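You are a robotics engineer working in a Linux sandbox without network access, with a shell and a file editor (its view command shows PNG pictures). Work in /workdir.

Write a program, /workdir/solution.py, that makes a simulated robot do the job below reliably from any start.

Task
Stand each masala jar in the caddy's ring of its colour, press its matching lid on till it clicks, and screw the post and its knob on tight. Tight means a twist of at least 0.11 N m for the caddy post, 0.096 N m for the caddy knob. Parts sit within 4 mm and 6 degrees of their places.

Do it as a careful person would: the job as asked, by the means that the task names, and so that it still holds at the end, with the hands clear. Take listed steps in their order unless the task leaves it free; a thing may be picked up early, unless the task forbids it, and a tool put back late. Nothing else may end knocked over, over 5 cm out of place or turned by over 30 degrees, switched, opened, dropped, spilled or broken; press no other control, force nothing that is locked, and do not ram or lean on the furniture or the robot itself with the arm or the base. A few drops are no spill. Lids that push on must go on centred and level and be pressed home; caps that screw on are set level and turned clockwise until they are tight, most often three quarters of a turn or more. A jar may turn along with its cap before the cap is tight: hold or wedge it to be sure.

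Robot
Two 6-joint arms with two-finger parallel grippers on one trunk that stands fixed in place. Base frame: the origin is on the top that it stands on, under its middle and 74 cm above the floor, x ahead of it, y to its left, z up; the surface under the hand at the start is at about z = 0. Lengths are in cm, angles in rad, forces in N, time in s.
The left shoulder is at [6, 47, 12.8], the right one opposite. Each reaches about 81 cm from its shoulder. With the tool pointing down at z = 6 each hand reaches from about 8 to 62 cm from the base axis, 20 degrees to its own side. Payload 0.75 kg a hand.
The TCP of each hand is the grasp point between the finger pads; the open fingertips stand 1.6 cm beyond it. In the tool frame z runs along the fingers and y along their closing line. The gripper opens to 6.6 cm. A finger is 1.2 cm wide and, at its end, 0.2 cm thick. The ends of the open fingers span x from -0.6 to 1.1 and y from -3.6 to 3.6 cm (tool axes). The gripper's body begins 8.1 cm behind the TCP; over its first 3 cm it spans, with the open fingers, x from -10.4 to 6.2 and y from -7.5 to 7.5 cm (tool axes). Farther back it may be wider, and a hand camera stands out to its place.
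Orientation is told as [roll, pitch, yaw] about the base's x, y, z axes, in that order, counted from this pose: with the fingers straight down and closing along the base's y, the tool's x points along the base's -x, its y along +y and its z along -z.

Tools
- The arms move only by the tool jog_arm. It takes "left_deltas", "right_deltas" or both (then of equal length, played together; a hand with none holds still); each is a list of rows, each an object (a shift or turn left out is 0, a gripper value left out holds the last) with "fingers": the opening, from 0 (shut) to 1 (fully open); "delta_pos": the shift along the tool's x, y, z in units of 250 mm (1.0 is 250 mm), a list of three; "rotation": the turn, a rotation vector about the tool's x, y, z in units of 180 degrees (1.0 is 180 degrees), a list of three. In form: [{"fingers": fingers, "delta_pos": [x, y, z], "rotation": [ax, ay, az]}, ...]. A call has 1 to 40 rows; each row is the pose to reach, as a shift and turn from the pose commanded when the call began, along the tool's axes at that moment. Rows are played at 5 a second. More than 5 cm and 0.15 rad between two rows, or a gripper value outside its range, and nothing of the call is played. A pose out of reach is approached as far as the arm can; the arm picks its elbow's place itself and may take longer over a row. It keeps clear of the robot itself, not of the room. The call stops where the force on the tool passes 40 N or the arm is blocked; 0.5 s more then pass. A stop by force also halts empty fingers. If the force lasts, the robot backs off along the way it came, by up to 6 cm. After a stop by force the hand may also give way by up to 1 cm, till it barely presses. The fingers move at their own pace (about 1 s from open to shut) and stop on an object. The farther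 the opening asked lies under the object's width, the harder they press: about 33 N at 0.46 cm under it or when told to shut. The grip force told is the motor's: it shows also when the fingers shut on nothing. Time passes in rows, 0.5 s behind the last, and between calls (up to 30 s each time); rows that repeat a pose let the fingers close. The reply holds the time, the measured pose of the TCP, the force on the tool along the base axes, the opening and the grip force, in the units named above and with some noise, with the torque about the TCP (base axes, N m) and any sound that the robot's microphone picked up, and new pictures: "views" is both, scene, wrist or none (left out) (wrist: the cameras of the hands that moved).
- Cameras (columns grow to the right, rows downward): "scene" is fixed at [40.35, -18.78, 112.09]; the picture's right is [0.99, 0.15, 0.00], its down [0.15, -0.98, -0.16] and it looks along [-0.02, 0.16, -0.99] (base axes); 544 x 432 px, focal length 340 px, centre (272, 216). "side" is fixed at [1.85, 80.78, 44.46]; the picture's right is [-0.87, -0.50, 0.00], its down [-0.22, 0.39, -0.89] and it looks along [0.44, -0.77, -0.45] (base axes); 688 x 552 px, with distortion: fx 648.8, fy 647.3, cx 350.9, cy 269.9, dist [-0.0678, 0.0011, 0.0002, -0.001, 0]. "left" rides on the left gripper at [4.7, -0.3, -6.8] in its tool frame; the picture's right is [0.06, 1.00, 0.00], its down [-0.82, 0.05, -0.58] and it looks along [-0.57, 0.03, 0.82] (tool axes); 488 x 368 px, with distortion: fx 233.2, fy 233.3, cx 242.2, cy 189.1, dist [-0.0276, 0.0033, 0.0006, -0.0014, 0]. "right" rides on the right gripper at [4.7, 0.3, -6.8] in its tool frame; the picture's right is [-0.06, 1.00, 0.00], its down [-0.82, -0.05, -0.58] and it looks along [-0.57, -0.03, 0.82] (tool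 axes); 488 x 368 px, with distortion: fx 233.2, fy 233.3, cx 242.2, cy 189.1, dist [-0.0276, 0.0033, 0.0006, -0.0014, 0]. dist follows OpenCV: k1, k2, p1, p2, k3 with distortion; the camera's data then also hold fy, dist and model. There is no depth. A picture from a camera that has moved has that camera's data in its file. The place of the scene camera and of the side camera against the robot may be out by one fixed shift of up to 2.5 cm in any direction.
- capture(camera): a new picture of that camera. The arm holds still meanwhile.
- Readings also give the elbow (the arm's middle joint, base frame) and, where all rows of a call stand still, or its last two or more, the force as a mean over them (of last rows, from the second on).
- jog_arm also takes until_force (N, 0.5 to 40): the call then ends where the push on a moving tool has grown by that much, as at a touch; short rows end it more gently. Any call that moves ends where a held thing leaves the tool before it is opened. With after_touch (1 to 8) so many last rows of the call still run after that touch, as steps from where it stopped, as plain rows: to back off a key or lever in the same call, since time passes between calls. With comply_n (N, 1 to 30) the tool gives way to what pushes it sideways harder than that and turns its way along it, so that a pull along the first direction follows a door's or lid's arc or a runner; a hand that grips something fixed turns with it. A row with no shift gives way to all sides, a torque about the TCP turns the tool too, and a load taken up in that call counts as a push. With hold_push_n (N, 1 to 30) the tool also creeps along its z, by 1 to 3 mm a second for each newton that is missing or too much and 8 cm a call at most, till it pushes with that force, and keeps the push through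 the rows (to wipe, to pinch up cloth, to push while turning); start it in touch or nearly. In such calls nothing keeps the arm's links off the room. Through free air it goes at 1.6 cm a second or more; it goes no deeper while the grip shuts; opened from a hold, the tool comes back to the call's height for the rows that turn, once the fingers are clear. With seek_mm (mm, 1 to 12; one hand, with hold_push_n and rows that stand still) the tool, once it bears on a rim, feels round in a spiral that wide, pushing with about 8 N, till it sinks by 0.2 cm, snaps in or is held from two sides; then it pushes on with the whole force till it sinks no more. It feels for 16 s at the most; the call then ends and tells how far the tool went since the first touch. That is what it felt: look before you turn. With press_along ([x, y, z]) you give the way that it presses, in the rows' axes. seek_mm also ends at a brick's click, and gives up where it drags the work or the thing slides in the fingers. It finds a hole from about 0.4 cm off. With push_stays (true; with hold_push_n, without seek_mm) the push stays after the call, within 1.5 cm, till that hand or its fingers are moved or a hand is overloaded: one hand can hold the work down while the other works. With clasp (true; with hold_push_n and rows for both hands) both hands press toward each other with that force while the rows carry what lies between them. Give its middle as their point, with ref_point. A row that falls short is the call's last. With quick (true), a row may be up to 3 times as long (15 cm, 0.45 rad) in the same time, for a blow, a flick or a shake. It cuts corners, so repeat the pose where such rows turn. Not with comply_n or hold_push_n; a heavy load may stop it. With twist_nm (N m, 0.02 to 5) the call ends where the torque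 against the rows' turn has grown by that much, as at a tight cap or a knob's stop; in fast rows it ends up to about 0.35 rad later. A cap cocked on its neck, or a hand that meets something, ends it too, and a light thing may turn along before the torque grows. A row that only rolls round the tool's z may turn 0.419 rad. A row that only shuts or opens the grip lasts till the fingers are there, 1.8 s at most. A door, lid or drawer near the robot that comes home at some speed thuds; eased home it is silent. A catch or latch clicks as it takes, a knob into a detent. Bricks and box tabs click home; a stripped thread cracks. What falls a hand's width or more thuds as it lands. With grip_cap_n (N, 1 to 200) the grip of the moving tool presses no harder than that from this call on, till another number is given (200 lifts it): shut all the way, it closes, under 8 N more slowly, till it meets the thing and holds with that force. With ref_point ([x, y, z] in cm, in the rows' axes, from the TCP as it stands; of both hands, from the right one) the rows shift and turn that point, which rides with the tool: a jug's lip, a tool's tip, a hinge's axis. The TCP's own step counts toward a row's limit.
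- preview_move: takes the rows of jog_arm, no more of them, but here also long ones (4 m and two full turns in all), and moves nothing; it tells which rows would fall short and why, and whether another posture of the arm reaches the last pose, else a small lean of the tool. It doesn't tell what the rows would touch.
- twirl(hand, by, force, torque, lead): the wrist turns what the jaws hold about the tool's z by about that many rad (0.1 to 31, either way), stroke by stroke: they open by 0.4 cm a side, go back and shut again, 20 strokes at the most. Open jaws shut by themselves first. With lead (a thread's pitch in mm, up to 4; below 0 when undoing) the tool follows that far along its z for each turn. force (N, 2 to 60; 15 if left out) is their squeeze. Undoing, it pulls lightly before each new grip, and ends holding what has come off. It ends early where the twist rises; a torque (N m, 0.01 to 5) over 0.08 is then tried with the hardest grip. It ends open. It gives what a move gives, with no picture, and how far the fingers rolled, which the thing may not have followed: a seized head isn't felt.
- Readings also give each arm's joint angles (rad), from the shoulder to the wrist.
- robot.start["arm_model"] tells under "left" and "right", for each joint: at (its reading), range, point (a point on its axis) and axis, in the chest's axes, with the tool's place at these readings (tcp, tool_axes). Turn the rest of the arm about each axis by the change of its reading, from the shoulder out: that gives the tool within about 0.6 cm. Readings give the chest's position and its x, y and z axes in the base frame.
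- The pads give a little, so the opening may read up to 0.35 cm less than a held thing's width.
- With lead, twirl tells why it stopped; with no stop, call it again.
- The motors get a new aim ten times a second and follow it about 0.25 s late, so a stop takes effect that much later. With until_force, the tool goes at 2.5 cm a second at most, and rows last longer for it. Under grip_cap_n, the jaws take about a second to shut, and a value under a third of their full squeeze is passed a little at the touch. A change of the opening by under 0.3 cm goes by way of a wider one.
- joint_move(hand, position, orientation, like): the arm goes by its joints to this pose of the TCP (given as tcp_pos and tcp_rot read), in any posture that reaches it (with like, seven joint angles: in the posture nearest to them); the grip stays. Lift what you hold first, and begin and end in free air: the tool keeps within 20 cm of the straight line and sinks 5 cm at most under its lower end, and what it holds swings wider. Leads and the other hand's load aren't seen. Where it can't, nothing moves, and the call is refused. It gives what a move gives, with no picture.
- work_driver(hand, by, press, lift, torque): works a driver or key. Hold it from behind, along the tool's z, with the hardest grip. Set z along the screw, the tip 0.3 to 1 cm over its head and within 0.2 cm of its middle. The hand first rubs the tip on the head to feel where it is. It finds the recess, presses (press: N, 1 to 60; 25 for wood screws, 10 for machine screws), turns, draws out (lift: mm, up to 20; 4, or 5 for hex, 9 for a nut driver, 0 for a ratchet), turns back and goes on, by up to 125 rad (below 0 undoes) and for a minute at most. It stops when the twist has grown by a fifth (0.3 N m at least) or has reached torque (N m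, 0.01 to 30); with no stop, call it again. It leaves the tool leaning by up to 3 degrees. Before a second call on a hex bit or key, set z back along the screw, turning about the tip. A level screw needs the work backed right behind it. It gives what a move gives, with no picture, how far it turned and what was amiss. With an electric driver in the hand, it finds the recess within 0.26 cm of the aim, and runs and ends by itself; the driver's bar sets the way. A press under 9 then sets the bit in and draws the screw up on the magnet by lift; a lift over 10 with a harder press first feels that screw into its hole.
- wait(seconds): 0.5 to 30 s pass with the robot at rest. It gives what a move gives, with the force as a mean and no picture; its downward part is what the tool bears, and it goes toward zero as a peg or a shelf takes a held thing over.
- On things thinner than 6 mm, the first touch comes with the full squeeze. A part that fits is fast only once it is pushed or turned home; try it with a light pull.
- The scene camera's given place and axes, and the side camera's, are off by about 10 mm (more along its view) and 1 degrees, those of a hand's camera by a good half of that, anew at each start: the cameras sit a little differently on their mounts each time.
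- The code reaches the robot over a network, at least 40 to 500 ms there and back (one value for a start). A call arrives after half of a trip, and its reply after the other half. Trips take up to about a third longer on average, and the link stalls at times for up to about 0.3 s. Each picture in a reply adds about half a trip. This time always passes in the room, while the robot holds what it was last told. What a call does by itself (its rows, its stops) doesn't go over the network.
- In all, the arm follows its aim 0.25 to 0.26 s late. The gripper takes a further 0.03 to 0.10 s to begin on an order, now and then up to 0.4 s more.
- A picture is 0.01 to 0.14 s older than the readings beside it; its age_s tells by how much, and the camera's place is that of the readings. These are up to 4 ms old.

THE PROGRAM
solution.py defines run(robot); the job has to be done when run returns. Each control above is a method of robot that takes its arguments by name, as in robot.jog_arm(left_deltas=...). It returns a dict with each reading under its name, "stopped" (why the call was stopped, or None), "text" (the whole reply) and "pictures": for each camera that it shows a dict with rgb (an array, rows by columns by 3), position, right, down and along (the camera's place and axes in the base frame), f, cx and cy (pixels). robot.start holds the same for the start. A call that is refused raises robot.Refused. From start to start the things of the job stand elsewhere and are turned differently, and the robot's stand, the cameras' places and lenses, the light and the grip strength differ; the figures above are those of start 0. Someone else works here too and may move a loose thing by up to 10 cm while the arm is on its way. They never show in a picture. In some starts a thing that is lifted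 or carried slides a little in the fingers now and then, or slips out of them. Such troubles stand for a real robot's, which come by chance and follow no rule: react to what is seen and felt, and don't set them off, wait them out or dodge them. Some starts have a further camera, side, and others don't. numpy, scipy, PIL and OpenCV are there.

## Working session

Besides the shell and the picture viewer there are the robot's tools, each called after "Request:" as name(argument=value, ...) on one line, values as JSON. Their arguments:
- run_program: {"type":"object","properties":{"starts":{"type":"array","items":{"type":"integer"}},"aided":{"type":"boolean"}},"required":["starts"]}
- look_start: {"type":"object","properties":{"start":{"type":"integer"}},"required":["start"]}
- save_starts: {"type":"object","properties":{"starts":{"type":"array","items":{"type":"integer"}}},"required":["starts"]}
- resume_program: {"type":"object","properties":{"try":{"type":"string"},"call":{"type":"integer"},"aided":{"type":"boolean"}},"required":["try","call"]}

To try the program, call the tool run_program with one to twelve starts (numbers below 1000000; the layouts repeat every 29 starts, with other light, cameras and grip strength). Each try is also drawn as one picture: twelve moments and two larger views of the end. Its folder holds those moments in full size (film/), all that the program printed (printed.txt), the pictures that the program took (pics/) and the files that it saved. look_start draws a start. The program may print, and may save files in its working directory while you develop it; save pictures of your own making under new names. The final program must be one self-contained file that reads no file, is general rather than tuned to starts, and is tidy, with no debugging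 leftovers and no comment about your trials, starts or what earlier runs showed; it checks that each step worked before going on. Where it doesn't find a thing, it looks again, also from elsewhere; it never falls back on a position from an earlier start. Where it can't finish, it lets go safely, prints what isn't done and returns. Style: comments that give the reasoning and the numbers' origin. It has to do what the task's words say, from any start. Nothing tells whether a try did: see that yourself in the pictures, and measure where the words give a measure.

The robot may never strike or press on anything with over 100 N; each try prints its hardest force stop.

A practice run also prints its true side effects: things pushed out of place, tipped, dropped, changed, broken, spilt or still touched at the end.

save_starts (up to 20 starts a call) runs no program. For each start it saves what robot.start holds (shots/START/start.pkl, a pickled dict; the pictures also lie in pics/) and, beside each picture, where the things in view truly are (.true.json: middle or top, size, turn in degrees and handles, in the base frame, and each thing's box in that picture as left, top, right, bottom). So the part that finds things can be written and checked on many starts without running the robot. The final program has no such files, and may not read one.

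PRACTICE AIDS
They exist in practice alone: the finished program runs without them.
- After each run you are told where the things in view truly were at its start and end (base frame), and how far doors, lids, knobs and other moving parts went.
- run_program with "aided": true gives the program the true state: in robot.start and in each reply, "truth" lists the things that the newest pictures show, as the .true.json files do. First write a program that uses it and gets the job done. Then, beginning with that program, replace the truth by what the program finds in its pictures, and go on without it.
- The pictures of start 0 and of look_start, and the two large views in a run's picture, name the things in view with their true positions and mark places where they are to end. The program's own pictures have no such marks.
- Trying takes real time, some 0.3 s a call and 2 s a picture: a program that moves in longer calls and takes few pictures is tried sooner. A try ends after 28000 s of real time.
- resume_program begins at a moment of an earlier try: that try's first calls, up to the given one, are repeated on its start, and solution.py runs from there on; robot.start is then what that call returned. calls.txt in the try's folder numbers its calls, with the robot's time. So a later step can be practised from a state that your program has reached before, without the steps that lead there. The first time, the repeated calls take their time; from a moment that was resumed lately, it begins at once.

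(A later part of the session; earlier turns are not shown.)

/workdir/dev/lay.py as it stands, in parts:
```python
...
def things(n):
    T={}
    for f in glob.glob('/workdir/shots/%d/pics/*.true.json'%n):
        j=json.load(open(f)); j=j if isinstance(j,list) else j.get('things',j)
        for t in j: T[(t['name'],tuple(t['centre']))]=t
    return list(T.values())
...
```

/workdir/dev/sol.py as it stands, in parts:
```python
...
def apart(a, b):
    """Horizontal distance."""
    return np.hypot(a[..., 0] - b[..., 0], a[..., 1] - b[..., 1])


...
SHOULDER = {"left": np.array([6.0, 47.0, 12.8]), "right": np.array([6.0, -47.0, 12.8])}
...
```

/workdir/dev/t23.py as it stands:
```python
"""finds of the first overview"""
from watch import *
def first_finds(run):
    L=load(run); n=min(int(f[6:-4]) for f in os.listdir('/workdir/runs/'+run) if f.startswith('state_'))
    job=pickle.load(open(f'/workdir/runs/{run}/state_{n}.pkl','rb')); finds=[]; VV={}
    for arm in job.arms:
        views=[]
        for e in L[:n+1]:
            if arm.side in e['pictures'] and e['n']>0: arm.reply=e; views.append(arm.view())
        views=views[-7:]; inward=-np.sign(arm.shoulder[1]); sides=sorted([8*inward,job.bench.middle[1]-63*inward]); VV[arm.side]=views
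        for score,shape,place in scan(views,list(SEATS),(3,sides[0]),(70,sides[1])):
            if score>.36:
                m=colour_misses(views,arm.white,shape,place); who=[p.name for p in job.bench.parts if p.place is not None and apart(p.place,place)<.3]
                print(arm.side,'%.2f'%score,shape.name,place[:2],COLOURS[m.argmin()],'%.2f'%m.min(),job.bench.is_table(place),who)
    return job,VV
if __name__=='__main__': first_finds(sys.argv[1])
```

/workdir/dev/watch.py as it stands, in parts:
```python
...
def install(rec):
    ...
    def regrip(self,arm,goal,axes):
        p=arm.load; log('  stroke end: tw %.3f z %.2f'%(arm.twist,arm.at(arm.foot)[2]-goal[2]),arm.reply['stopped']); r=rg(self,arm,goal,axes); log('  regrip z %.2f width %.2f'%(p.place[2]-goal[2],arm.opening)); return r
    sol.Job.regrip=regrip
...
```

View /tmp/m.png

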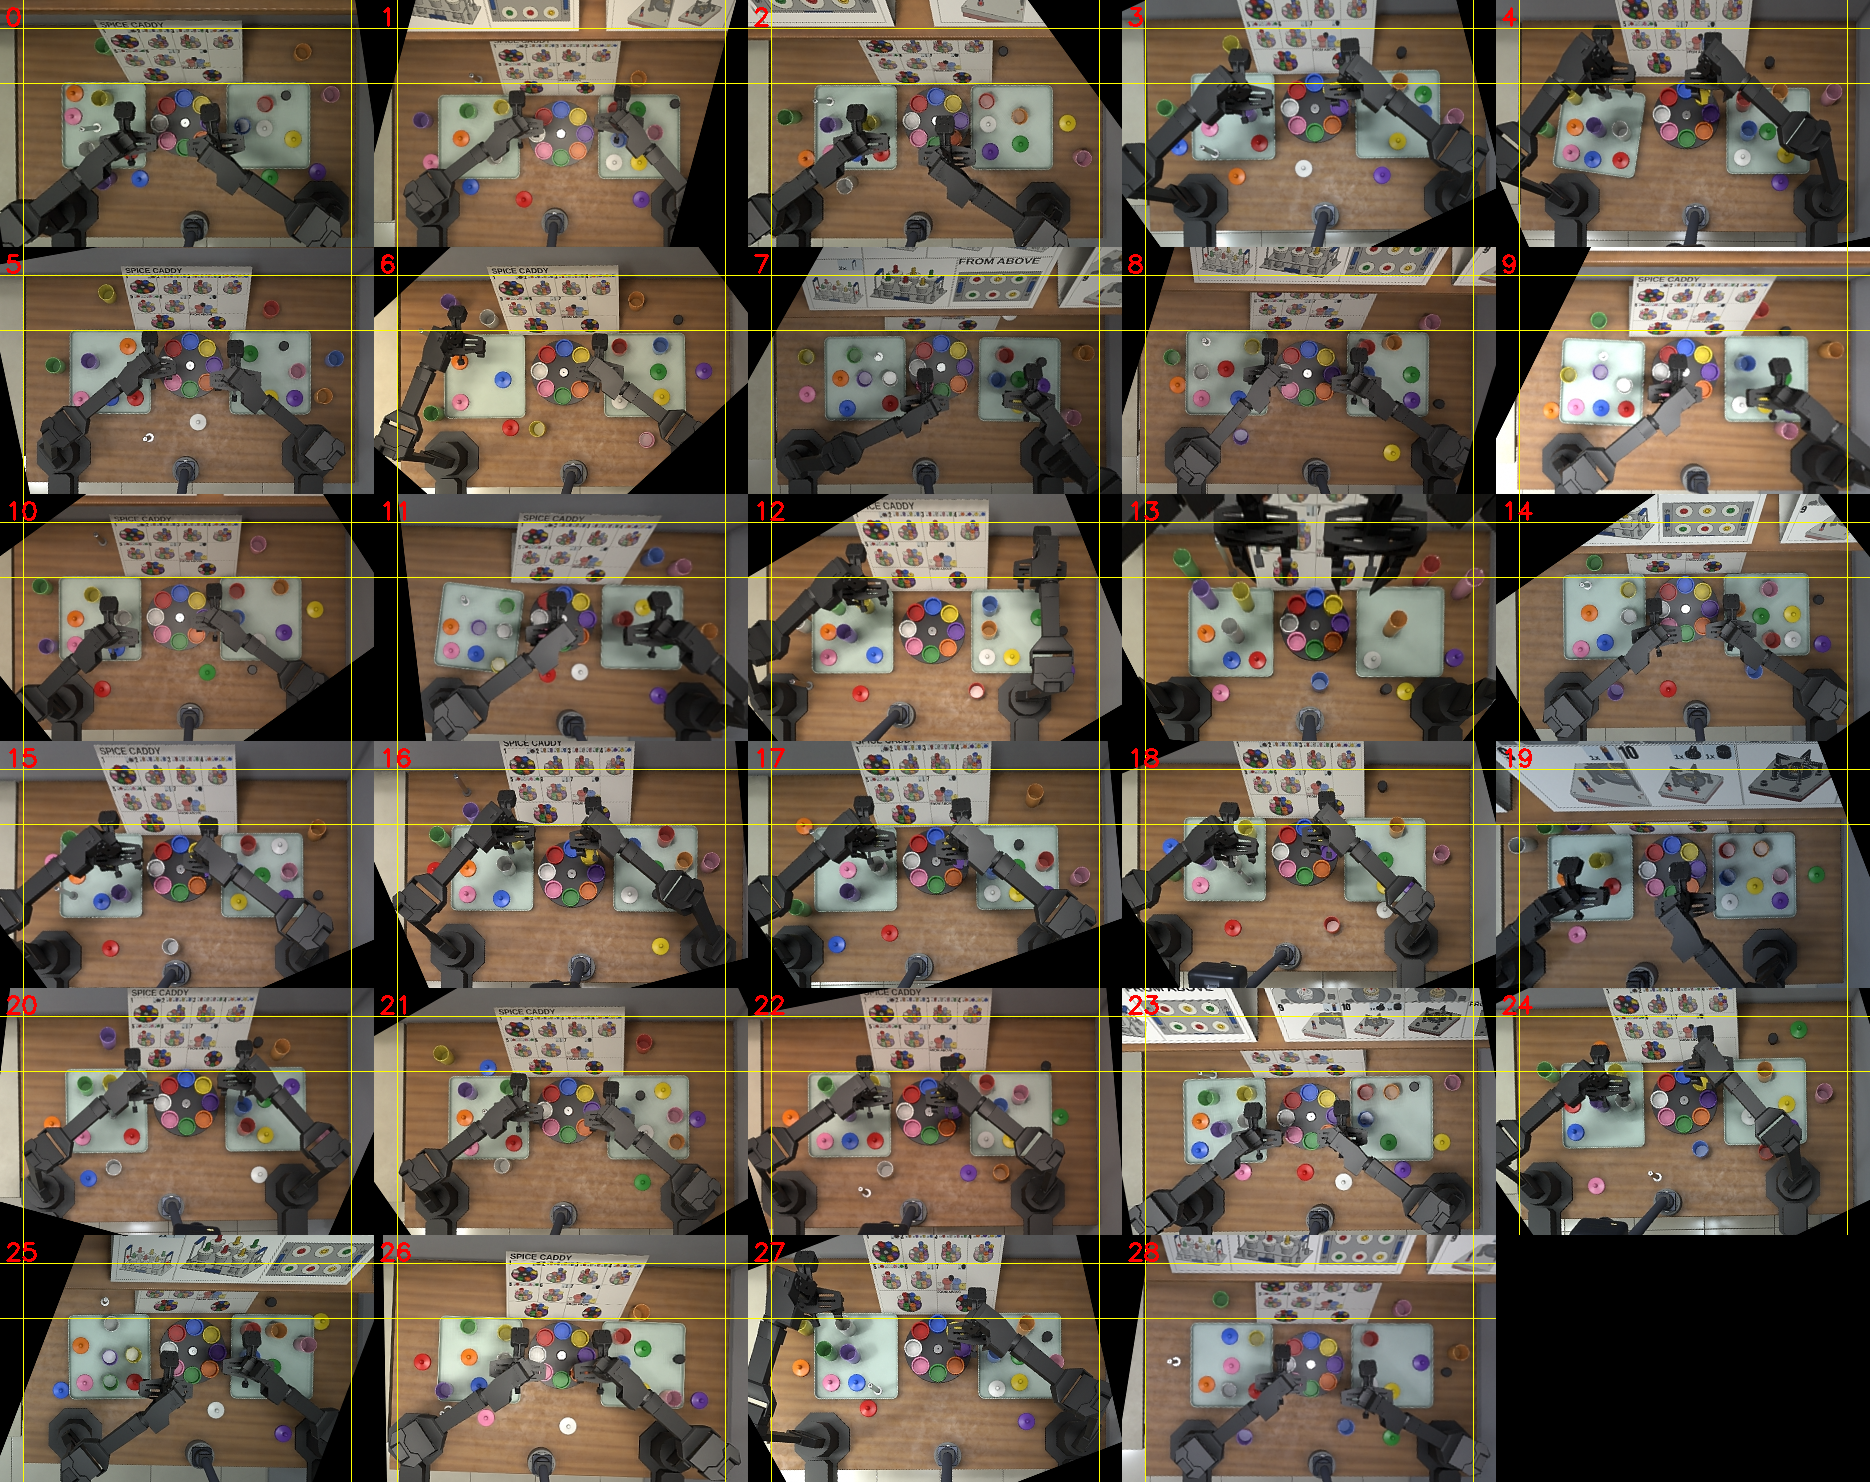

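```bash
cd /workdir; for r in 031_start104 031_start105 031_start106 030_start102 030_start101; do echo == $r; grep -n -E "screw|stroke end|regrip z|roll |TROUBLE|on stud|width" runs/$r/detail.txt | awk '/screw/{f=1} f' | cut -d: -f2- | tr -s ' ' | tr '\n' '|' | sed 's/stroke end/\nSE/g; s/\] screw/\n   SCREW/g' | cut -c1-260; echo; done
```

```text
== 031_start104
[377 t=687.8
   SCREW right | [378] roll 2.40 of 2.40 tw 0.025| 
SE: tw 0.025 z 0.26 None| regrip z 0.28 width 1.66| [384] roll 4.90 of 4.90 tw 0.059| 
SE: tw 0.059 z 0.21 None| regrip z 0.23 width 1.68| [389] roll 4.90 of 4.90 tw 0.058| 
SE: tw 0.058 z 0.12 None| regrip z 0.12 width 1.66| [395] roll 5.00 of 5.00 tw 0.010| 
SE: tw 0.010 z 0.04 None| regrip z 0.06 width 1.67| [402] roll 1.53 of 4.90 tw -0.166| 
SE: tw -0.166 z 0.04 None| regrip z 0.02 width 1.67| [409] roll 0.10 of 0.10 tw 0.183| [410] roll 0.10 of 0.10 tw 0.176| [411] roll 0.10 of 0.10 tw 0.221| width 3.63 grip 27.7| [427] roll -0.50 of -0.50 tw -0.014| [429] roll 0.50 of 0.50 tw 0.053| on stud z 0.
   SCREW right | [433] roll 2.40 of 2.40 tw 0.066| 
SE: tw 0.066 z 0.53 None| regrip z 0.53 width 3.65| [440] roll 4.90 of 4.90 tw 0.028| 
SE: tw 0.028 z 0.43 None| TROUBLE in screw the fingers shut to 3.39 cm, which is not the knob's width| TROUBLE in trip the fingers shut to 3.39 cm, which is not the knob's width| width 3.65 grip 27.9|[455 t=872.5
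   SCREW right | [456] roll 2.40 of 2.40 tw 0.041| 
SE: tw 0.041 z 0.47 None| regrip z 0.36 width 3.61| [461] roll 4.90 of 4.90 tw 0.032| 
SE: tw 0.032 z 0.35 None| regrip z 0.33 width 3.66| [466] roll 4.90 of 4.90 tw 0.032| 
SE: tw 0.032 z 0.30 None| regrip z 0.25 width 3.46| [472] roll 4.90 of 4.90 tw 0.034| 
SE: tw 0.034 z 0.16 None| regrip z 0.21 width 3.48| [478] roll 4.90 of 4.90 tw 0.004| 
SE: tw 0.004 z 0.08 None| regrip z 0.08 width 3.54| [485] roll 4.90 of 4.90 tw 0.038| 
SE: tw 0.038 z -0.04 None| regrip z 0.01 width 3.65| [491] roll 3.10 of 4.90 tw -0.102| 
SE: tw -0.102 z -0.06 None| regrip z -0.04 width 3.64| [499] roll 0.10 of 0.10 tw 0.179| [500] roll 0.10 of 0.10 tw 0.288|

== 031_start105
[411 t=747.6
   SCREW right | [412] roll 2.50 of 2.50 tw 0.018| 
SE: tw 0.018 z 0.49 None| regrip z 0.33 width 1.69| [417] roll 4.90 of 4.90 tw 0.023| 
SE: tw 0.023 z 0.21 None| regrip z 0.22 width 1.69| [425] roll 4.90 of 4.90 tw 0.054| 
SE: tw 0.054 z 0.15 None| regrip z 0.17 width 1.64| [430] roll 4.90 of 4.90 tw 0.029| 
SE: tw 0.029 z 0.13 None| regrip z 0.07 width 1.67| [439] roll 1.62 of 4.90 tw -0.121| 
SE: tw -0.121 z 0.04 None| regrip z 0.06 width 1.69| [445] roll 0.10 of 0.10 tw 0.116| [446] roll 0.10 of 0.10 tw 0.121| [447] roll 0.10 of 0.10 tw 0.178| [448] roll 0.10 of 0.10 tw 0.175| [449] roll 0.10 of 0.10 tw 0.270| width 3.62 grip 33.0| width 3.61 grip
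   SCREW right | [484] roll 2.40 of 2.40 tw 0.020| 
SE: tw 0.020 z 0.50 None| regrip z 0.53 width 3.50| [491] roll 4.90 of 4.90 tw 0.015| 
SE: tw 0.015 z 0.44 None| TROUBLE in screw the knob does not stand on its stud| TROUBLE in trip the knob does not stand on its stud| width 3.65 grip 33.1|[503 t=952.5
   SCREW right | [504] roll 2.40 of 2.40 tw 0.045| 
SE: tw 0.045 z 0.49 None| regrip z 0.29 width 3.46| [511] roll 4.90 of 4.90 tw 0.063| 
SE: tw 0.063 z 0.19 None| regrip z 0.32 width 3.51| [516] roll 4.90 of 4.90 tw 0.024| 
SE: tw 0.024 z 0.26 None| regrip z 0.23 width 3.44| [521] roll 4.90 of 4.90 tw 0.037| 
SE: tw 0.037 z 0.18 None| regrip z 0.15 width 3.47| [528] roll 4.90 of 4.90 tw 0.036| 
SE: tw 0.036 z 0.09 None| regrip z 0.02 width 3.52| [533] roll 4.90 of 4.90 tw 0.071| 
SE: tw 0.071 z -0.04 None| regrip z -0.03 width 3.52| [540] roll 3.50 of 4.90 tw -0.043| 
SE: tw -0.043 z -0.09 None| regrip z -0.07 width 3.65| [546] roll 0.10 of 0.10 tw 0.206|

== 031_start106
[382 t=683.2
   SCREW right | [383] roll 2.50 of 2.50 tw 0.040| 
SE: tw 0.040 z 0.25 None| regrip z 0.28 width 1.65| [391] roll 4.90 of 4.90 tw -0.019| 
SE: tw -0.019 z 0.18 None| regrip z 0.20 width 1.66| [396] roll 4.90 of 4.90 tw 0.054| 
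SE: tw 0.054 z 0.11 None| regrip z 0.13 width 1.63| [401] roll 4.90 of 4.90 tw 0.025| 
SE: tw 0.025 z 0.08 None| regrip z 0.03 width 1.66| [407] roll 1.52 of 4.90 tw -0.181| 
SE: tw -0.181 z 0.02 None| regrip z 0.01 width 1.66| [413] roll 0.10 of 0.10 tw 0.192| width 3.59 grip 33.1| on stud z 0.77|[430 t=806.9
   SCREW right | [431] roll 2.40 of 2.40 tw 0.028| 
SE: tw 0.028 z 0.81 None| regrip z 0.58 width 3.66| [439] roll 4.90 of 4.90 tw 0.015| 
SE: tw 0.015 z 0.48 None| regrip z 0.51 width 3.65| [444] roll 4.90 of 4.90 tw 0.083| 
SE: tw 0.083 z 0.41 None| regrip z 0.43 width 3.63| [449] roll 4.90 of 4.90 tw 0.051| 
SE: tw 0.051 z 0.37 None| regrip z 0.38 width 3.64| [454] roll 4.90 of 4.90 tw 0.038| 
SE: tw 0.038 z 0.33 None| regrip z 0.30 width 3.64| [459] roll 4.90 of 4.90 tw -0.001| 
SE: tw -0.001 z 0.23 None| regrip z 0.17 width 3.69| [467] roll 4.90 of 4.90 tw 0.056| 
SE: tw 0.056 z 0.12 None| regrip z 0.16 width 3.62| [472] roll 4.90 of 4.90 tw 0.038| 
SE: tw 0.038 z 0.10 None| regrip z 0.04 width 3.58| [478] roll 3.39 of 4.90 tw -0.017| 
SE: tw -0.017 z -0.03 None| regrip z -0.02 width 3.56| [486] roll 0.10 of 0.10 tw 0.168| [487] roll 0.10 of 0.10 tw 0.209|

== 030_start102
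[375 t=627.6
   SCREW right | [376] roll 2.50 of 2.50 tw 0.011| 
SE: tw 0.011 z 0.35 None| regrip z 0.35 width 1.67| [383] roll 4.80 of 4.80 tw 0.032| 
SE: tw 0.032 z 0.29 None| regrip z 0.26 width 1.68| [388] roll 4.90 of 4.90 tw 0.061| 
SE: tw 0.061 z 0.19 None| regrip z 0.18 width 1.63| [394] roll 5.00 of 5.00 tw 0.047| 
SE: tw 0.047 z 0.13 None| regrip z 0.08 width 1.68| [401] roll 1.63 of 4.90 tw -0.111| 
SE: tw -0.111 z 0.11 None| regrip z 0.07 width 1.69| [407] roll 0.10 of 0.10 tw 0.060| [408] roll 0.10 of 0.10 tw 0.196| width 3.62 grip 27.9| on stud z 0.56|[427 t=747.3
   SCREW right | [428] roll 0.90 of 0.90 tw 0.015| 
SE: tw 0.015 z 0.89 None| regrip z 0.63 width 3.53| [436] roll 2.20 of 2.20 tw 0.011| 
SE: tw 0.011 z 0.62 None| TROUBLE in screw the knob does not stand on its stud| TROUBLE in trip the knob does not stand on its stud| TROUBLE in pick the fingers shut to 0.0 cm, which is not the knob's width| TROUBLE in trip the fingers shut to 0.0 cm, which is

== 030_start101
[682 t=1274.6
   SCREW left | [683] roll 2.50 of 2.50 tw 0.022| 
SE: tw 0.022 z 0.38 None| regrip z 0.33 width 1.65| [688] roll 5.00 of 5.00 tw 0.029| 
SE: tw 0.029 z 0.31 None| regrip z 0.25 width 1.67| [695] roll 4.90 of 4.90 tw 0.026| 
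SE: tw 0.026 z 0.21 None| regrip z 0.18 width 1.63| [701] roll 4.90 of 4.90 tw 0.037| 
SE: tw 0.037 z 0.11 None| regrip z 0.10 width 1.69| [707] roll 1.59 of 4.90 tw -0.129| 
SE: tw -0.129 z 0.13 None| regrip z 0.10 width 1.66| [713] roll 0.10 of 0.10 tw 0.186| [714] roll 0.10 of 0.10 tw 0.205| width 3.59 grip 32.7| width 3.63 grip 32.8| TROUBLE in bring_over the caddy has been moved| TROUBLE in trip the caddy has been moved| width
   SCREW left | [766] roll 3.00 of 3.00 tw 0.042| 
SE: tw 0.042 z 0.55 None| regrip z 0.65 width 3.64| [774] roll 4.90 of 4.90 tw 0.085| 
SE: tw 0.085 z 0.55 None| regrip z 0.57 width 3.69| [782] roll 4.90 of 4.90 tw 0.040| 
SE: tw 0.040 z 0.50 None| regrip z 0.43 width 3.64| [787] roll 4.90 of 4.90 tw 0.056| 
SE: tw 0.056 z 0.38 None| regrip z 0.35 width 3.69| [794] roll 4.90 of 4.90 tw 0.038| 
SE: tw 0.038 z 0.28 None| regrip z 0.29 width 3.65| [801] roll 4.90 of 4.90 tw 0.056| 
SE: tw 0.056 z 0.20 None| regrip z 0.15 width 3.67| [807] roll 4.90 of 4.90 tw 0.024| 
SE: tw 0.024 z 0.09 None| regrip z 0.10 width 3.67| [813] roll 4.90 of 4.90 tw 0.008| 
SE: tw 0.008 z 0.02 None| regrip z 0.03 width 3.65| [820] roll 0.36 of 4.90 tw 0.017| 
SE: tw 0.017 z 0.03 None| regrip z 0.05 width 3.65| [827] roll 0.10 of 0.10 tw 0.173| [828] roll 0.10 of 0.10 tw 0.194|
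```

```bash
cd /workdir; for r in 031_start103 031_start104 031_start105 031_start106 030_start102; do echo == $r; python3 dev/t23.py $r | awk '{ if ($2<0.62 || $NF=="[]") print }'; done
```

```text
== 031_start103
left 0.80 jar [58.149 -6.912] yellow 0.50 False []
left 0.78 lid [42.547 -4.372] yellow 0.00 False []
left 0.76 lid [44.724  3.247] blue 0.01 False []
left 0.72 lid [29.123 10.867] pink 0.02 False []
left 0.71 lid [26.22  3.61] green 0.08 False []
left 0.68 lid [41.822  9.415] red 0.02 False []
left 0.63 lid [36.017 12.681] white 0.02 False []
left 0.59 jar [ 8.805 54.768] white 0.04 False []
left 0.52 knob [34.565  3.973] white 0.02 False []
left 0.51 knob [29.486 -1.832] orange 0.03 False []
left 0.47 knob [55.609 14.858] green 0.51 False []
left 0.41 post [66.493 44.246] orange 0.16 True []
left 0.39 post [56.697  2.885] white 0.07 False []
left 0.37 jar [68.307 15.22 ] white 0.18 False []
right 1.03 lid [25.917  5.75 ] green 0.10 False []
right 1.01 knob [34.869  4.318] white 0.07 False []
right 0.83 lid [29.14  -1.411] orange 0.07 False []
right 0.75 lid [42.389 -2.128] yellow 0.01 False []
right 0.72 jar [57.428  6.824] white 0.06 False []
right 0.70 lid [35.227 -4.634] purple 0.13 False []
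right 0.64 post [56.354 -3.918] pink 0.21 False []
right 0.62 lid [ 69.961 -14.66 ] white 0.18 False []
right 0.62 jar [ 10.52  -53.333] white 0.12 False []
right 0.52 lid [45.969  4.676] blue 0.05 False []
right 0.41 lid [  3.    -53.691] white 0.09 False []
right 0.40 knob [61.009 -3.202] white 0.09 False []
right 0.37 jar [3.    0.021] white 0.31 False []
== 031_start104
left 0.74 jar [67.178 10.656] white 0.06 False []
left 0.72 knob [ 9.716 55.058] white 0.07 False []
left 0.68 jar [57.849 -3.896] white 0.04 False []
left 0.65 post [65.312 15.134] white 0.15 False []
left 0.64 knob [38.447 -6.881] white 0.05 False []
left 0.62 knob [45.909  1.701] red 0.02 False []
left 0.62 lid [32.85  -0.164] pink 0.10 False []
left 0.62 lid [39.939  2.448] white 0.02 False []
left 0.58 jar [36.581 14.761] white 0.06 True ['white jar']
left 0.54 post [16.059 55.058] orange 0.12 True []
left 0.52 post [28.746 -1.657] white 0.05 False []
left 0.50 lid [49.641 -7.254] blue 0.06 False []
left 0.44 post [42.551 -8.   ] white 0.05 False []
left 0.42 knob [49.641 37.521] white 0.20 True []
left 0.41 jar [55.984  3.94 ] orange 0.24 False []
left 0.40 lid [47.775 11.776] yellow 0.23 True []
left 0.39 knob [55.984 -8.   ] white 0.03 False []
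left 0.37 knob [34.716 -5.388] white 0.10 False []
left 0.37 knob [59.715  0.582] white 0.31 False []
left 0.37 lid [49.268  5.433] orange 0.03 True []
right 1.08 lid [57.602  6.181] yellow 0.35 False []
right 0.81 knob [ 10.429 -55.478] white 0.04 False []
right 0.78 knob [67.259 -9.791] yellow 0.01 False []
right 0.69 jar [ 31.972 -12.391] orange 0.09 False []
right 0.68 lid [30.115 -6.076] green 0.07 False []
right 0.65 lid [ 39.03  -14.991] purple 0.14 False []
right 0.65 lid [ 46.087 -12.019] yellow 0.01 False []
right 0.60 lid [33.087  0.61 ] pink 0.10 False []
right 0.59 lid [49.802 -4.962] blue 0.05 False []
right 0.55 knob [38.287  2.467] white 0.05 False []
right 0.53 lid [46.83   0.981] red 0.01 False []
right 0.45 knob [38.658 -6.448] white 0.08 False []
right 0.45 jar [ 68.374 -14.619] white 0.03 False []
right 0.41 jar [ 55.745 -13.505] white 0.34 False []
right 0.41 jar [55.745 -1.619] white 0.05 False []
== 031_start105
left 0.91 knob [ 9.346 54.718] white 0.08 False []
left 0.88 post [57.878  3.2  ] pink 0.30 False []
left 0.78 knob [59.371 -2.4  ] purple 0.06 False []
left 0.76 jar [57.878 -6.507] white 0.03 False []
left 0.71 knob [46.305  0.96 ] red 0.02 False []
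left 0.61 post [29.132 14.773] white 0.17 True ['post']
left 0.61 lid [33.612 -0.534] pink 0.05 False []
left 0.61 lid [40.705  2.08 ] white 0.02 False []
left 0.54 knob [47.425 -6.507] blue 0.01 False []
left 0.52 post [ 3.    -4.267] orange 0.08 False []
left 0.51 post [63.105 11.786] white 0.18 False []
left 0.50 knob [67.958 11.413] white 0.17 False []
left 0.45 post [27.266 -0.534] orange 0.08 True []
left 0.43 jar [63.478  7.306] white 0.06 False []
left 0.43 post [10.093 50.238] white 0.34 False []
left 0.42 knob [50.412 37.545] white 0.17 True []
left 0.40 post [12.706 52.105] white 0.16 False []
left 0.40 lid [ 3.    50.611] white 0.21 False []
left 0.40 knob [55.265  0.213] orange 0.01 False []
left 0.38 lid [39.585 -5.387] white 0.12 False []
left 0.38 post [13.826 55.464] pink 0.43 True []
left 0.37 lid [34.732 12.906] white 0.17 True []
left 0.37 post [57.505 11.786] white 0.07 False []
right 0.70 lid [ 40.157 -15.354] purple 0.12 False []
right 0.65 jar [ 32.581 -12.828] orange 0.06 False []
right 0.63 jar [28.974  4.127] orange 0.11 True []
right 0.61 lid [34.024  0.519] pink 0.07 False []
right 0.60 jar [29.695 -6.696] green 0.10 False []
right 0.60 lid [ 46.65  -12.107] yellow 0.01 False []
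right 0.58 post [3.721 2.684] white 0.07 False []
right 0.56 lid [40.878  3.405] white 0.04 False []
right 0.55 lid [50.258 -5.974] blue 0.03 False []
right 0.53 lid [47.732  0.519] red 0.01 False []
right 0.52 jar [59.637 -3.81 ] white 0.05 False []
right 0.52 post [57.112  0.88 ] pink 0.38 False []
right 0.51 knob [61.441  0.88 ] white 0.14 False []
right 0.46 post [ 14.905 -51.789] white 0.07 False []
right 0.46 knob [39.435 -6.696] white 0.05 False []
right 0.45 jar [ 56.03  -18.961] white 0.40 False []
right 0.43 lid [59.276  7.013] pink 0.07 False []
right 0.43 jar [ 56.03  -25.815] white 0.05 False []
right 0.38 jar [ 13.101 -43.492] white 0.10 False []
right 0.37 knob [55.308  4.127] green 0.39 False []
== 031_start106
left 0.97 lid [33.175 -6.546] pink 0.14 False []
left 0.61 jar [58.987 -5.092] white 0.48 False []
left 0.58 post [57.533 -1.093] orange 0.18 False []
left 0.58 lid [40.446 -2.91 ] white 0.02 False []
left 0.57 post [ 3.727 -3.637] orange 0.07 False []
left 0.54 jar [63.713  7.633] white 0.12 False []
left 0.51 lid [47.353 -5.819] red 0.00 False []
left 0.50 knob [60.804 -0.365] white 0.27 False []
left 0.43 jar [56.805  5.451] white 0.08 False []
left 0.40 knob [48.444  1.452] orange 0.02 True []
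left 0.38 jar [ 9.18  49.441] white 0.36 False []
left 0.38 knob [54.988 -3.637] orange 0.13 False []
left 0.38 jar [13.543 43.261] white 0.10 False []
right 0.82 jar [  9.306 -53.677] white 0.05 False []
right 0.76 jar [24.143  7.896] white 0.17 True []
right 0.72 lid [ 30.448 -11.021] green 0.09 False []
right 0.69 jar [28.965  0.107] orange 0.08 True []
right 0.69 jar [57.155  6.784] white 0.11 False []
right 0.67 lid [ 39.721 -19.923] purple 0.17 False []
right 0.67 lid [ 33.045 -17.697] orange 0.11 False []
right 0.64 lid [ 46.398 -17.326] yellow 0.02 False []
right 0.63 lid [33.787 -4.715] pink 0.11 False []
right 0.62 lid [46.769 -4.715] red 0.00 False []
right 0.60 post [56.042  0.849] green 0.44 False []
right 0.60 lid [40.834 -2.118] white 0.01 False []
right 0.59 knob [ 69.766 -11.392] red 0.05 False []
right 0.58 knob [ 38.979 -11.392] white 0.04 False []
right 0.57 lid [ 49.365 -10.65 ] blue 0.03 False []
right 0.55 knob [  4.113 -54.419] white 0.24 False []
right 0.50 jar [44.543  6.042] white 0.19 True []
right 0.49 jar [ 55.3   -21.406] yellow 0.43 False []
right 0.49 knob [66.057 -6.199] white 0.10 False []
right 0.43 jar [36.754  3.074] orange 0.18 True []
right 0.40 knob [55.3  -2.86] orange 0.20 False []
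right 0.37 jar [ 55.3   -29.938] white 0.13 False []
right 0.37 jar [  8.935 -38.84 ] white 0.08 False []
== 030_start102
left 0.73 lid [69.739 10.168] white 0.46 False []
left 0.72 lid [33.403  5.348] pink 0.07 False []
left 0.70 lid [46.38   4.235] red 0.02 False []
left 0.64 lid [30.808 -1.697] green 0.04 False []
left 0.61 knob [39.336 -8.   ] purple 0.09 False []
left 0.60 jar [57.874 -5.775] white 0.08 False []
left 0.58 lid [50.83  -1.326] blue 0.03 False []
left 0.56 lid [40.077  7.572] white 0.01 False []
left 0.53 knob [12.269 53.919] white 0.12 False []
left 0.53 lid [46.01 -8.  ] yellow 0.00 False []
left 0.52 jar [ 8.932 49.84 ] white 0.36 False []
left 0.51 knob [34.145 -5.775] orange 0.04 False []
left 0.47 jar [56.762  7.202] orange 0.32 False []
left 0.46 knob [38.965 -0.585] white 0.06 False []
left 0.38 jar [56.391  1.269] white 0.08 False []
left 0.37 post [ 3.742 61.705] white 0.13 True []
right 0.99 lid [34.73   5.467] pink 0.09 False []
right 0.88 jar [ 47.921 -27.332] red 0.05 True []
right 0.85 knob [ 10.487 -55.497] white 0.13 False []
right 0.82 knob [39.721  7.606] white 0.06 False []
right 0.81 lid [ 29.025 -41.236] purple 0.12 True []
right 0.76 lid [31.164 -0.95 ] green 0.06 False []
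right 0.68 jar [10.487  1.189] white 0.23 True []
right 0.67 lid [ 40.434 -10.576] purple 0.13 False []
right 0.67 jar [32.59  -8.081] orange 0.07 False []
right 0.67 lid [58.259  7.962] orange 0.00 False []
right 0.60 lid [47.207 -7.724] yellow 0.00 False []
right 0.56 jar [57.903  1.189] white 0.04 False []
right 0.56 lid [50.416 -0.95 ] blue 0.04 False []
right 0.55 knob [  5.496 -55.497] white 0.17 False []
right 0.51 lid [48.634  5.823] red 0.01 False []
right 0.49 knob [39.364 -2.02 ] white 0.05 False []
right 0.45 jar [43.642  2.971] red 0.06 False []
right 0.43 post [ 13.695 -53.001] white 0.07 False []
right 0.43 jar [ 57.546 -12.002] orange 0.38 False []
```

```bash
cd /workdir; cat dev/cover2.py; cat dev/dry.py; python3 - <<'EOF'
import sys; sys.path.insert(0,'/workdir/dev')
from lay import *
for n in range(29):
    T=things(n); P=np.array([t['centre'] for t in T if 'jar' in t['name']]); k=P[:,0].argmax(); d=np.minimum(apart(P,SHOULDER['left']),apart(P,SHOULDER['right']))
    print(n,P[k],'far %.1f near %.1f'%(d.max(),d.min()),end=' | ' if n%2==0 else '\n')
EOF
```

```text
import sys; sys.path.insert(0,'/workdir/dev')
from dv import *
import itertools
st=pickle.load(open('/workdir/shots/0/start.pkl','rb'))
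G=np.mgrid[5:68:2.,-68:4:2.,0:1].reshape(3,-1).T
S=SHOULDER['right']
roi=(apart(G,S)>12)&(apart(G,S)<65)&(np.hypot(G[:,0],G[:,1])>8)&~((G[:,0]>48)&(G[:,1]>-22))&(apart(G,np.array([38,-2,0]))>11)
G=G[roi]
a=Arm(Fake(st),'right'); v=a.view()
def seen(pose):
    v.joints=inverse('right',*pose); a.mount_view(v)
    ok=np.ones(len(G),bool)
    for z in (0,6.5):
        for k in range(6): ok&=sample(v.clear,v.project(G+3*heading(k)+z*UP))>.5
    ray=v.eye-G; return ok&(np.linalg.norm(ray,axis=1)<50)
C=[];K=[]
for b,r,z,tw,lean in itertools.product([-.2,0,.2,.4,.6,.8,1.,1.2],[28,33,38,43,48],[26,30],[-2,-1.6,-1.2,-.8,-.4,0,.4,.8,1.2,1.6,2],[-.4,-.2,0,.2]):
    p=(S*[1,1,0]+r*heading(b)+z*UP,tool_axes(b+tw,lean)); q=inverse('right',*p)
    corner=S+30*about_z(q[0])@about_y(q[1])[:,2]
    body=p[0]+np.array([[-10.4,7.5,-8],[-10.4,-7.5,-8],[6,7.5,-8],[6,-7.5,-8]])@p[1].T
    if q[2]<.55 or q[4]>2.1 or corner[1]<-51 or body[:,1].min()<-57 or np.hypot(body[:,0],body[:,1]).min()<10 or np.hypot(*p[0][:2])<15: continue
    C.append(seen(p)); K.append((b,r,z,tw,lean))
C=np.array(C); print(C.shape)
val=np.array([0,1,1.35,1.45,1.5,1.5,1.5,1.5,1.5,1.5])
rng=np.random.default_rng(0)
for N in (5,6,7):
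    best=None
    for rep in range(6):
        sel=list(rng.integers(len(C),size=N))
        for it in range(4*N):
            i=it%N; rest=C[sel[:i]+sel[i+1:]].sum(0); sel[i]=(val[rest[None]+C].sum(1)).argmax()
        sc=val[C[sel].sum(0)].mean()
        if best is None or sc>best[0]: best=(sc,sel)
    print(N,best[0],np.bincount(C[best[1]].sum(0)),sorted([K[i] for i in best[1]],key=lambda k:k[0]+k[3]))
"""Kinematic dry run: perfect perception, exact arm.  Checks limits and room along every row."""
import sys,pickle,io,contextlib,time; sys.path.insert(0,'/workdir/dev')
import sol; from sol import *
from lay import things
np.set_printoptions(precision=2,suppress=True,linewidth=200)
class Refused(Exception): pass
class Mock:
    Refused=Refused
    def __init__(s,n):
        s.start=pickle.load(open('/workdir/shots/%d/start.pkl'%(n%29),'rb')); s.r=dict(s.start); s.t=0; s.calls=0
        s.pose={h:(np.array(s.r[h+'_tcp_pos']),Rotation.from_euler('xyz',s.r[h+'_tcp_rot']).as_matrix()@FINGERS_DOWN) for h in SHOULDER}
        s.notes=[]; s.job=None; s.part=None; s.turned=0; s.worst=(9,''); s.high=0
    def jog_arm(s,views=None,twist_nm=None,grip_cap_n=None,**k):
        (key,rows),=k.items(); h=key.split('_')[0]; p0,a0=last=s.pose[h]; s.calls+=1; stopped=None
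        arm=[a for a in s.job.arms if a.side==h][0]; stack=[]; f=sys._getframe(1)
        while f: stack.append(f.f_code.co_name); f=f.f_back
        who='/'.join(x for x in stack[::-1] if x not in('<module>','one','trip','move','swing','steer','centre','work','mount'))
        assert len(rows)<=40
        for i,row in enumerate(rows):
            p,a=p0+a0@np.array(row['delta_pos'])*25,a0@turn(np.array(row['rotation'])*np.pi)
            assert np.linalg.norm(p-last[0])<5.0001 and np.linalg.norm(turn_vector(last[1].T@a))<.15001,(who,i)
            q=inverse(h,p,a); ql=inverse(h,*last)
            if (q<JOINT_LOW-[0,0,.03,0,0,0]).any() or (q>JOINT_HIGH).any() or np.abs(q-ql).max()>.6: s.notes.append('LIMIT %s %s %s %s'%(s.part and s.part.name,who,q,ql))
            if 'fingers' in row:
                w=row['fingers']*OPEN; s.r[h+'_width']=max(w,s.part.shape.width) if w<.01 else w
            b=s.job.bench
            if b is not None:
                tp=arm.to_true(p,a); load=np.zeros((0,4))
                if arm.load and 'travel' in who: load=np.c_[arm.foot+circles(np.zeros((1,3)),arm.load.shape.radius,8)[0]@arm.load_axes.T,np.zeros(8)]
                if arm.load and 'travel' in who and (i<3 or len(rows)-i<4): load=np.zeros((0,4))
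                skip=s.part if (arm.load or 'travel' not in who) else None
                room=b.arm_room(arm,[tp],s.r[h+'_width'],skip,0,load)[0]
                if room<s.worst[0]: s.worst=(round(room,2),'%s %s row %d/%d %s'%(s.part and s.part.name,who,i,len(rows),why(b,arm,tp,s.r[h+'_width'],skip,load)))
                if 'travel' in who and 'overview' not in who: s.high=max(s.high,p[2])
            last=p,a; s.t+=.2
            if 'screw' in who and 'regrip' not in who:
                s.turned+=.145
                if twist_nm and s.turned>17: stopped='twist'; break
            if 'screw' not in who: s.turned=0
        s.t+=.7+.2*(views is not None); s.pose[h]=last
        s.r[h+'_tcp_pos']=list(last[0]); s.r[h+'_tcp_rot']=list(Rotation.from_matrix(last[1]@FINGERS_DOWN).as_euler('xyz'))
        s.r[h+'_ft_torque']=list(-last[1][:,2]*(.04+max(s.turned-17,0)*.45)); s.r[h+'_force']=[0,0,6 if 'bear_down' in who and arm.at(arm.foot)[2]<job_goal(s,arm)+.8 or 'find_thread' in who and 'bear' not in who and 'centre' not in who else 0]; s.r.update(stopped=stopped,text='heard: snap' if 'press_lid' in who else '',t=s.t)
        return dict(s.r)
def job_goal(s,arm): return s.job.goal_of(arm,arm.load)[2]
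def why(b,arm,tp,w,skip,load):
    balls=np.vstack([hand_points(w),load]); P=tp[0]+balls[:,:3]@tp[1].T; r=b.room(P[:,None],balls[:,3:],skip); k=r.argmin(); q=inverse(arm.side,*tp)
    el=tp[0]; e=b.elbow_room(arm,[tp])[0]
    if e<r[k]: return 'elbow %s q %s'%(el,q)
    near=[p.name for p in b.parts if p is not skip and apart(p.place,P[k])<p.shape.radius+balls[k,3]+r[k]+.1]
    return 'ball %s at %s furn %.1f %s'%(balls[k,:3],P[k],b.furniture_room(P[k]),near)
class V:
    def mask(s,p): pass
def view(arm):
    v=V(); v.tcp,v.tool=arm.pose; v.eye=v.tcp; return v
def fit(views,outline,place,axes,*a,**k):
    f=Fit(place,axes); f.support=.9; f.count=200; f.spread=np.full(6,.01); return f
sol.Arm.view=view; Job.vantage0=Job.vantage; sol.fit_outline=fit; Job.spot=lambda s,arm,part,view:True; sol.scan=lambda *a:[]
Job.measure_caddy=lambda s,arm,view,*a,**k:True; sol.fit_close=lambda v,sh,p:fit(0,0,p,LEVEL); Job.vantage=lambda s,arm,axes:arm.within_reach(s.goal_of(arm,arm.load)*[1,1,0]+SEATS[arm.load.shape][2]*UP-axes@arm.foot,axes)
Job.measure_load=lambda s,arm,view,**k:(arm.load.shape,arm.at(arm.foot),LEVEL)
def one(n):
    g=np.random.default_rng(n); R=Mock(n); job=R.job=Job(R); T=things(n%29)
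    c=[t for t in T if 'caddy' in t['name']][0]; mid=np.array(c['centre'])*[1,1,0]; b=Bench(mid)
    for arm in job.arms: arm.offsets=np.radians(g.normal(size=6)*[.2,.6,.6,2,2,2]); arm.caddy=(mid,about_z(np.radians(c['yaw'])+(n>=29)*g.uniform(0,6.3)))
    job.arms[1].caddy=job.arms[0].caddy
    for sh in (JAR,LID):
        P=[np.r_[t['centre'][:2],t['foot_top_z'][0]] for t in T if t['name'].endswith(sh.name)]
        for p,i in zip(P,g.permutation(8)): b.part(sh,COLOURS[i]).place=p
    for p in b.parts:
        while p.place is None:
            x=np.array([g.uniform(6,58),mid[1]+g.choice([-1,1])*g.uniform(20,57),.2])
            if b.is_table(x) and b.furniture_room(x)>4 and min(apart(x,s) for s in SHOULDER.values())>16 and all(q.place is None or apart(q.place,x)>8.5 for q in b.parts): p.place=x
    for a in job.arms[::-1]: a.swing(*job.parking(a)); a.parked=True
    job.bench=b
    for arm in job.arms:
        job.use(arm); job.overview(arm); job.overview(arm,1)
    R.t=0; trips=0; t=time.time()
    for part in job.order():
        R.part=part
        try:
            for k in range(4):
                if part.seat is None:
                    with contextlib.redirect_stdout(io.StringIO()): job.trip(part)
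                    trips+=1
            assert part.seat is not None
        except Trouble as e:
            R.notes.append('TROUBLE %s %s %s'%(part.name,part.place,e)); part.seat=job.seat_of(part); part.place=job.goal_of(job.arms[0],part)
            for a in job.arms: a.load=None
    job.use(None)
    print(n,'trips',trips,'t %.0f'%R.t,'calls',R.calls,'high %.0f'%R.high,'room',*R.worst,*['\n   '+x for x in R.notes[:3]],flush=True)
if __name__=='__main__':
    for n in range(int(sys.argv[1]),int(sys.argv[2])): one(n)
0 [65.6 31.8  3.2] far 61.5 near 13.8 | 1 [ 53.4 -31.1   3.2] far 50.0 near 14.3
2 [ 46.9 -25.5   3.6] far 46.2 near 19.6 | 3 [61.1 32.6  3.2] far 57.0 near 16.5
4 [ 44.6 -49.    3.2] far 46.9 near 17.1 | 5 [66.  29.4  3.2] far 62.5 near 21.7
6 [ 64.3 -23.9   3.2] far 62.7 near 17.6 | 7 [ 60.5 -33.1   1.5] far 56.2 near 16.5
8 [ 56.5 -41.4   3.2] far 50.8 near 17.8 | 9 [ 62.2 -22.7   3.2] far 61.2 near 18.7
10 [ 64.2 -25.5   3.2] far 62.0 near 21.4 | 11 [ 63.3 -29.    3.2] far 60.1 near 13.5
12 [ 57.4 -51.9   3.2] far 51.6 near 17.0 | 13 [ 60.4 -29.7   1.5] far 57.1 near 13.2
14 [57.  36.7  3.2] far 52.0 near 17.7 | 15 [ 53.  -52.1   3.2] far 47.3 near 23.3
16 [56.2 40.6  3.2] far 50.6 near 17.8 | 17 [ 62.8 -43.3   3.2] far 56.9 near 15.7
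18 [ 48.1 -41.2   3.6] far 52.2 near 15.7 | 19 [57.2 21.6  3.2] far 57.2 near 21.3
20 [63.5 22.7  3.2] far 62.4 near 13.9 | 21 [ 64.3 -30.1   3.2] far 60.7 near 18.3
22 [46.9 14.5  3.6] far 52.2 near 16.6 | 23 [ 50.1 -49.4   3.2] far 50.4 near 19.8
24 [ 64.  -50.2   1.5] far 58.1 near 15.4 | 25 [ 50.7 -45.5   1.5] far 50.4 near 14.9
26 [ 55.7 -34.    3.2] far 52.2 near 19.2 | 27 [47.7 52.8  3.2] far 50.4 near 18.6
28 [61.3 37.7  3.2] far 56.1 near 18.8 | 
```

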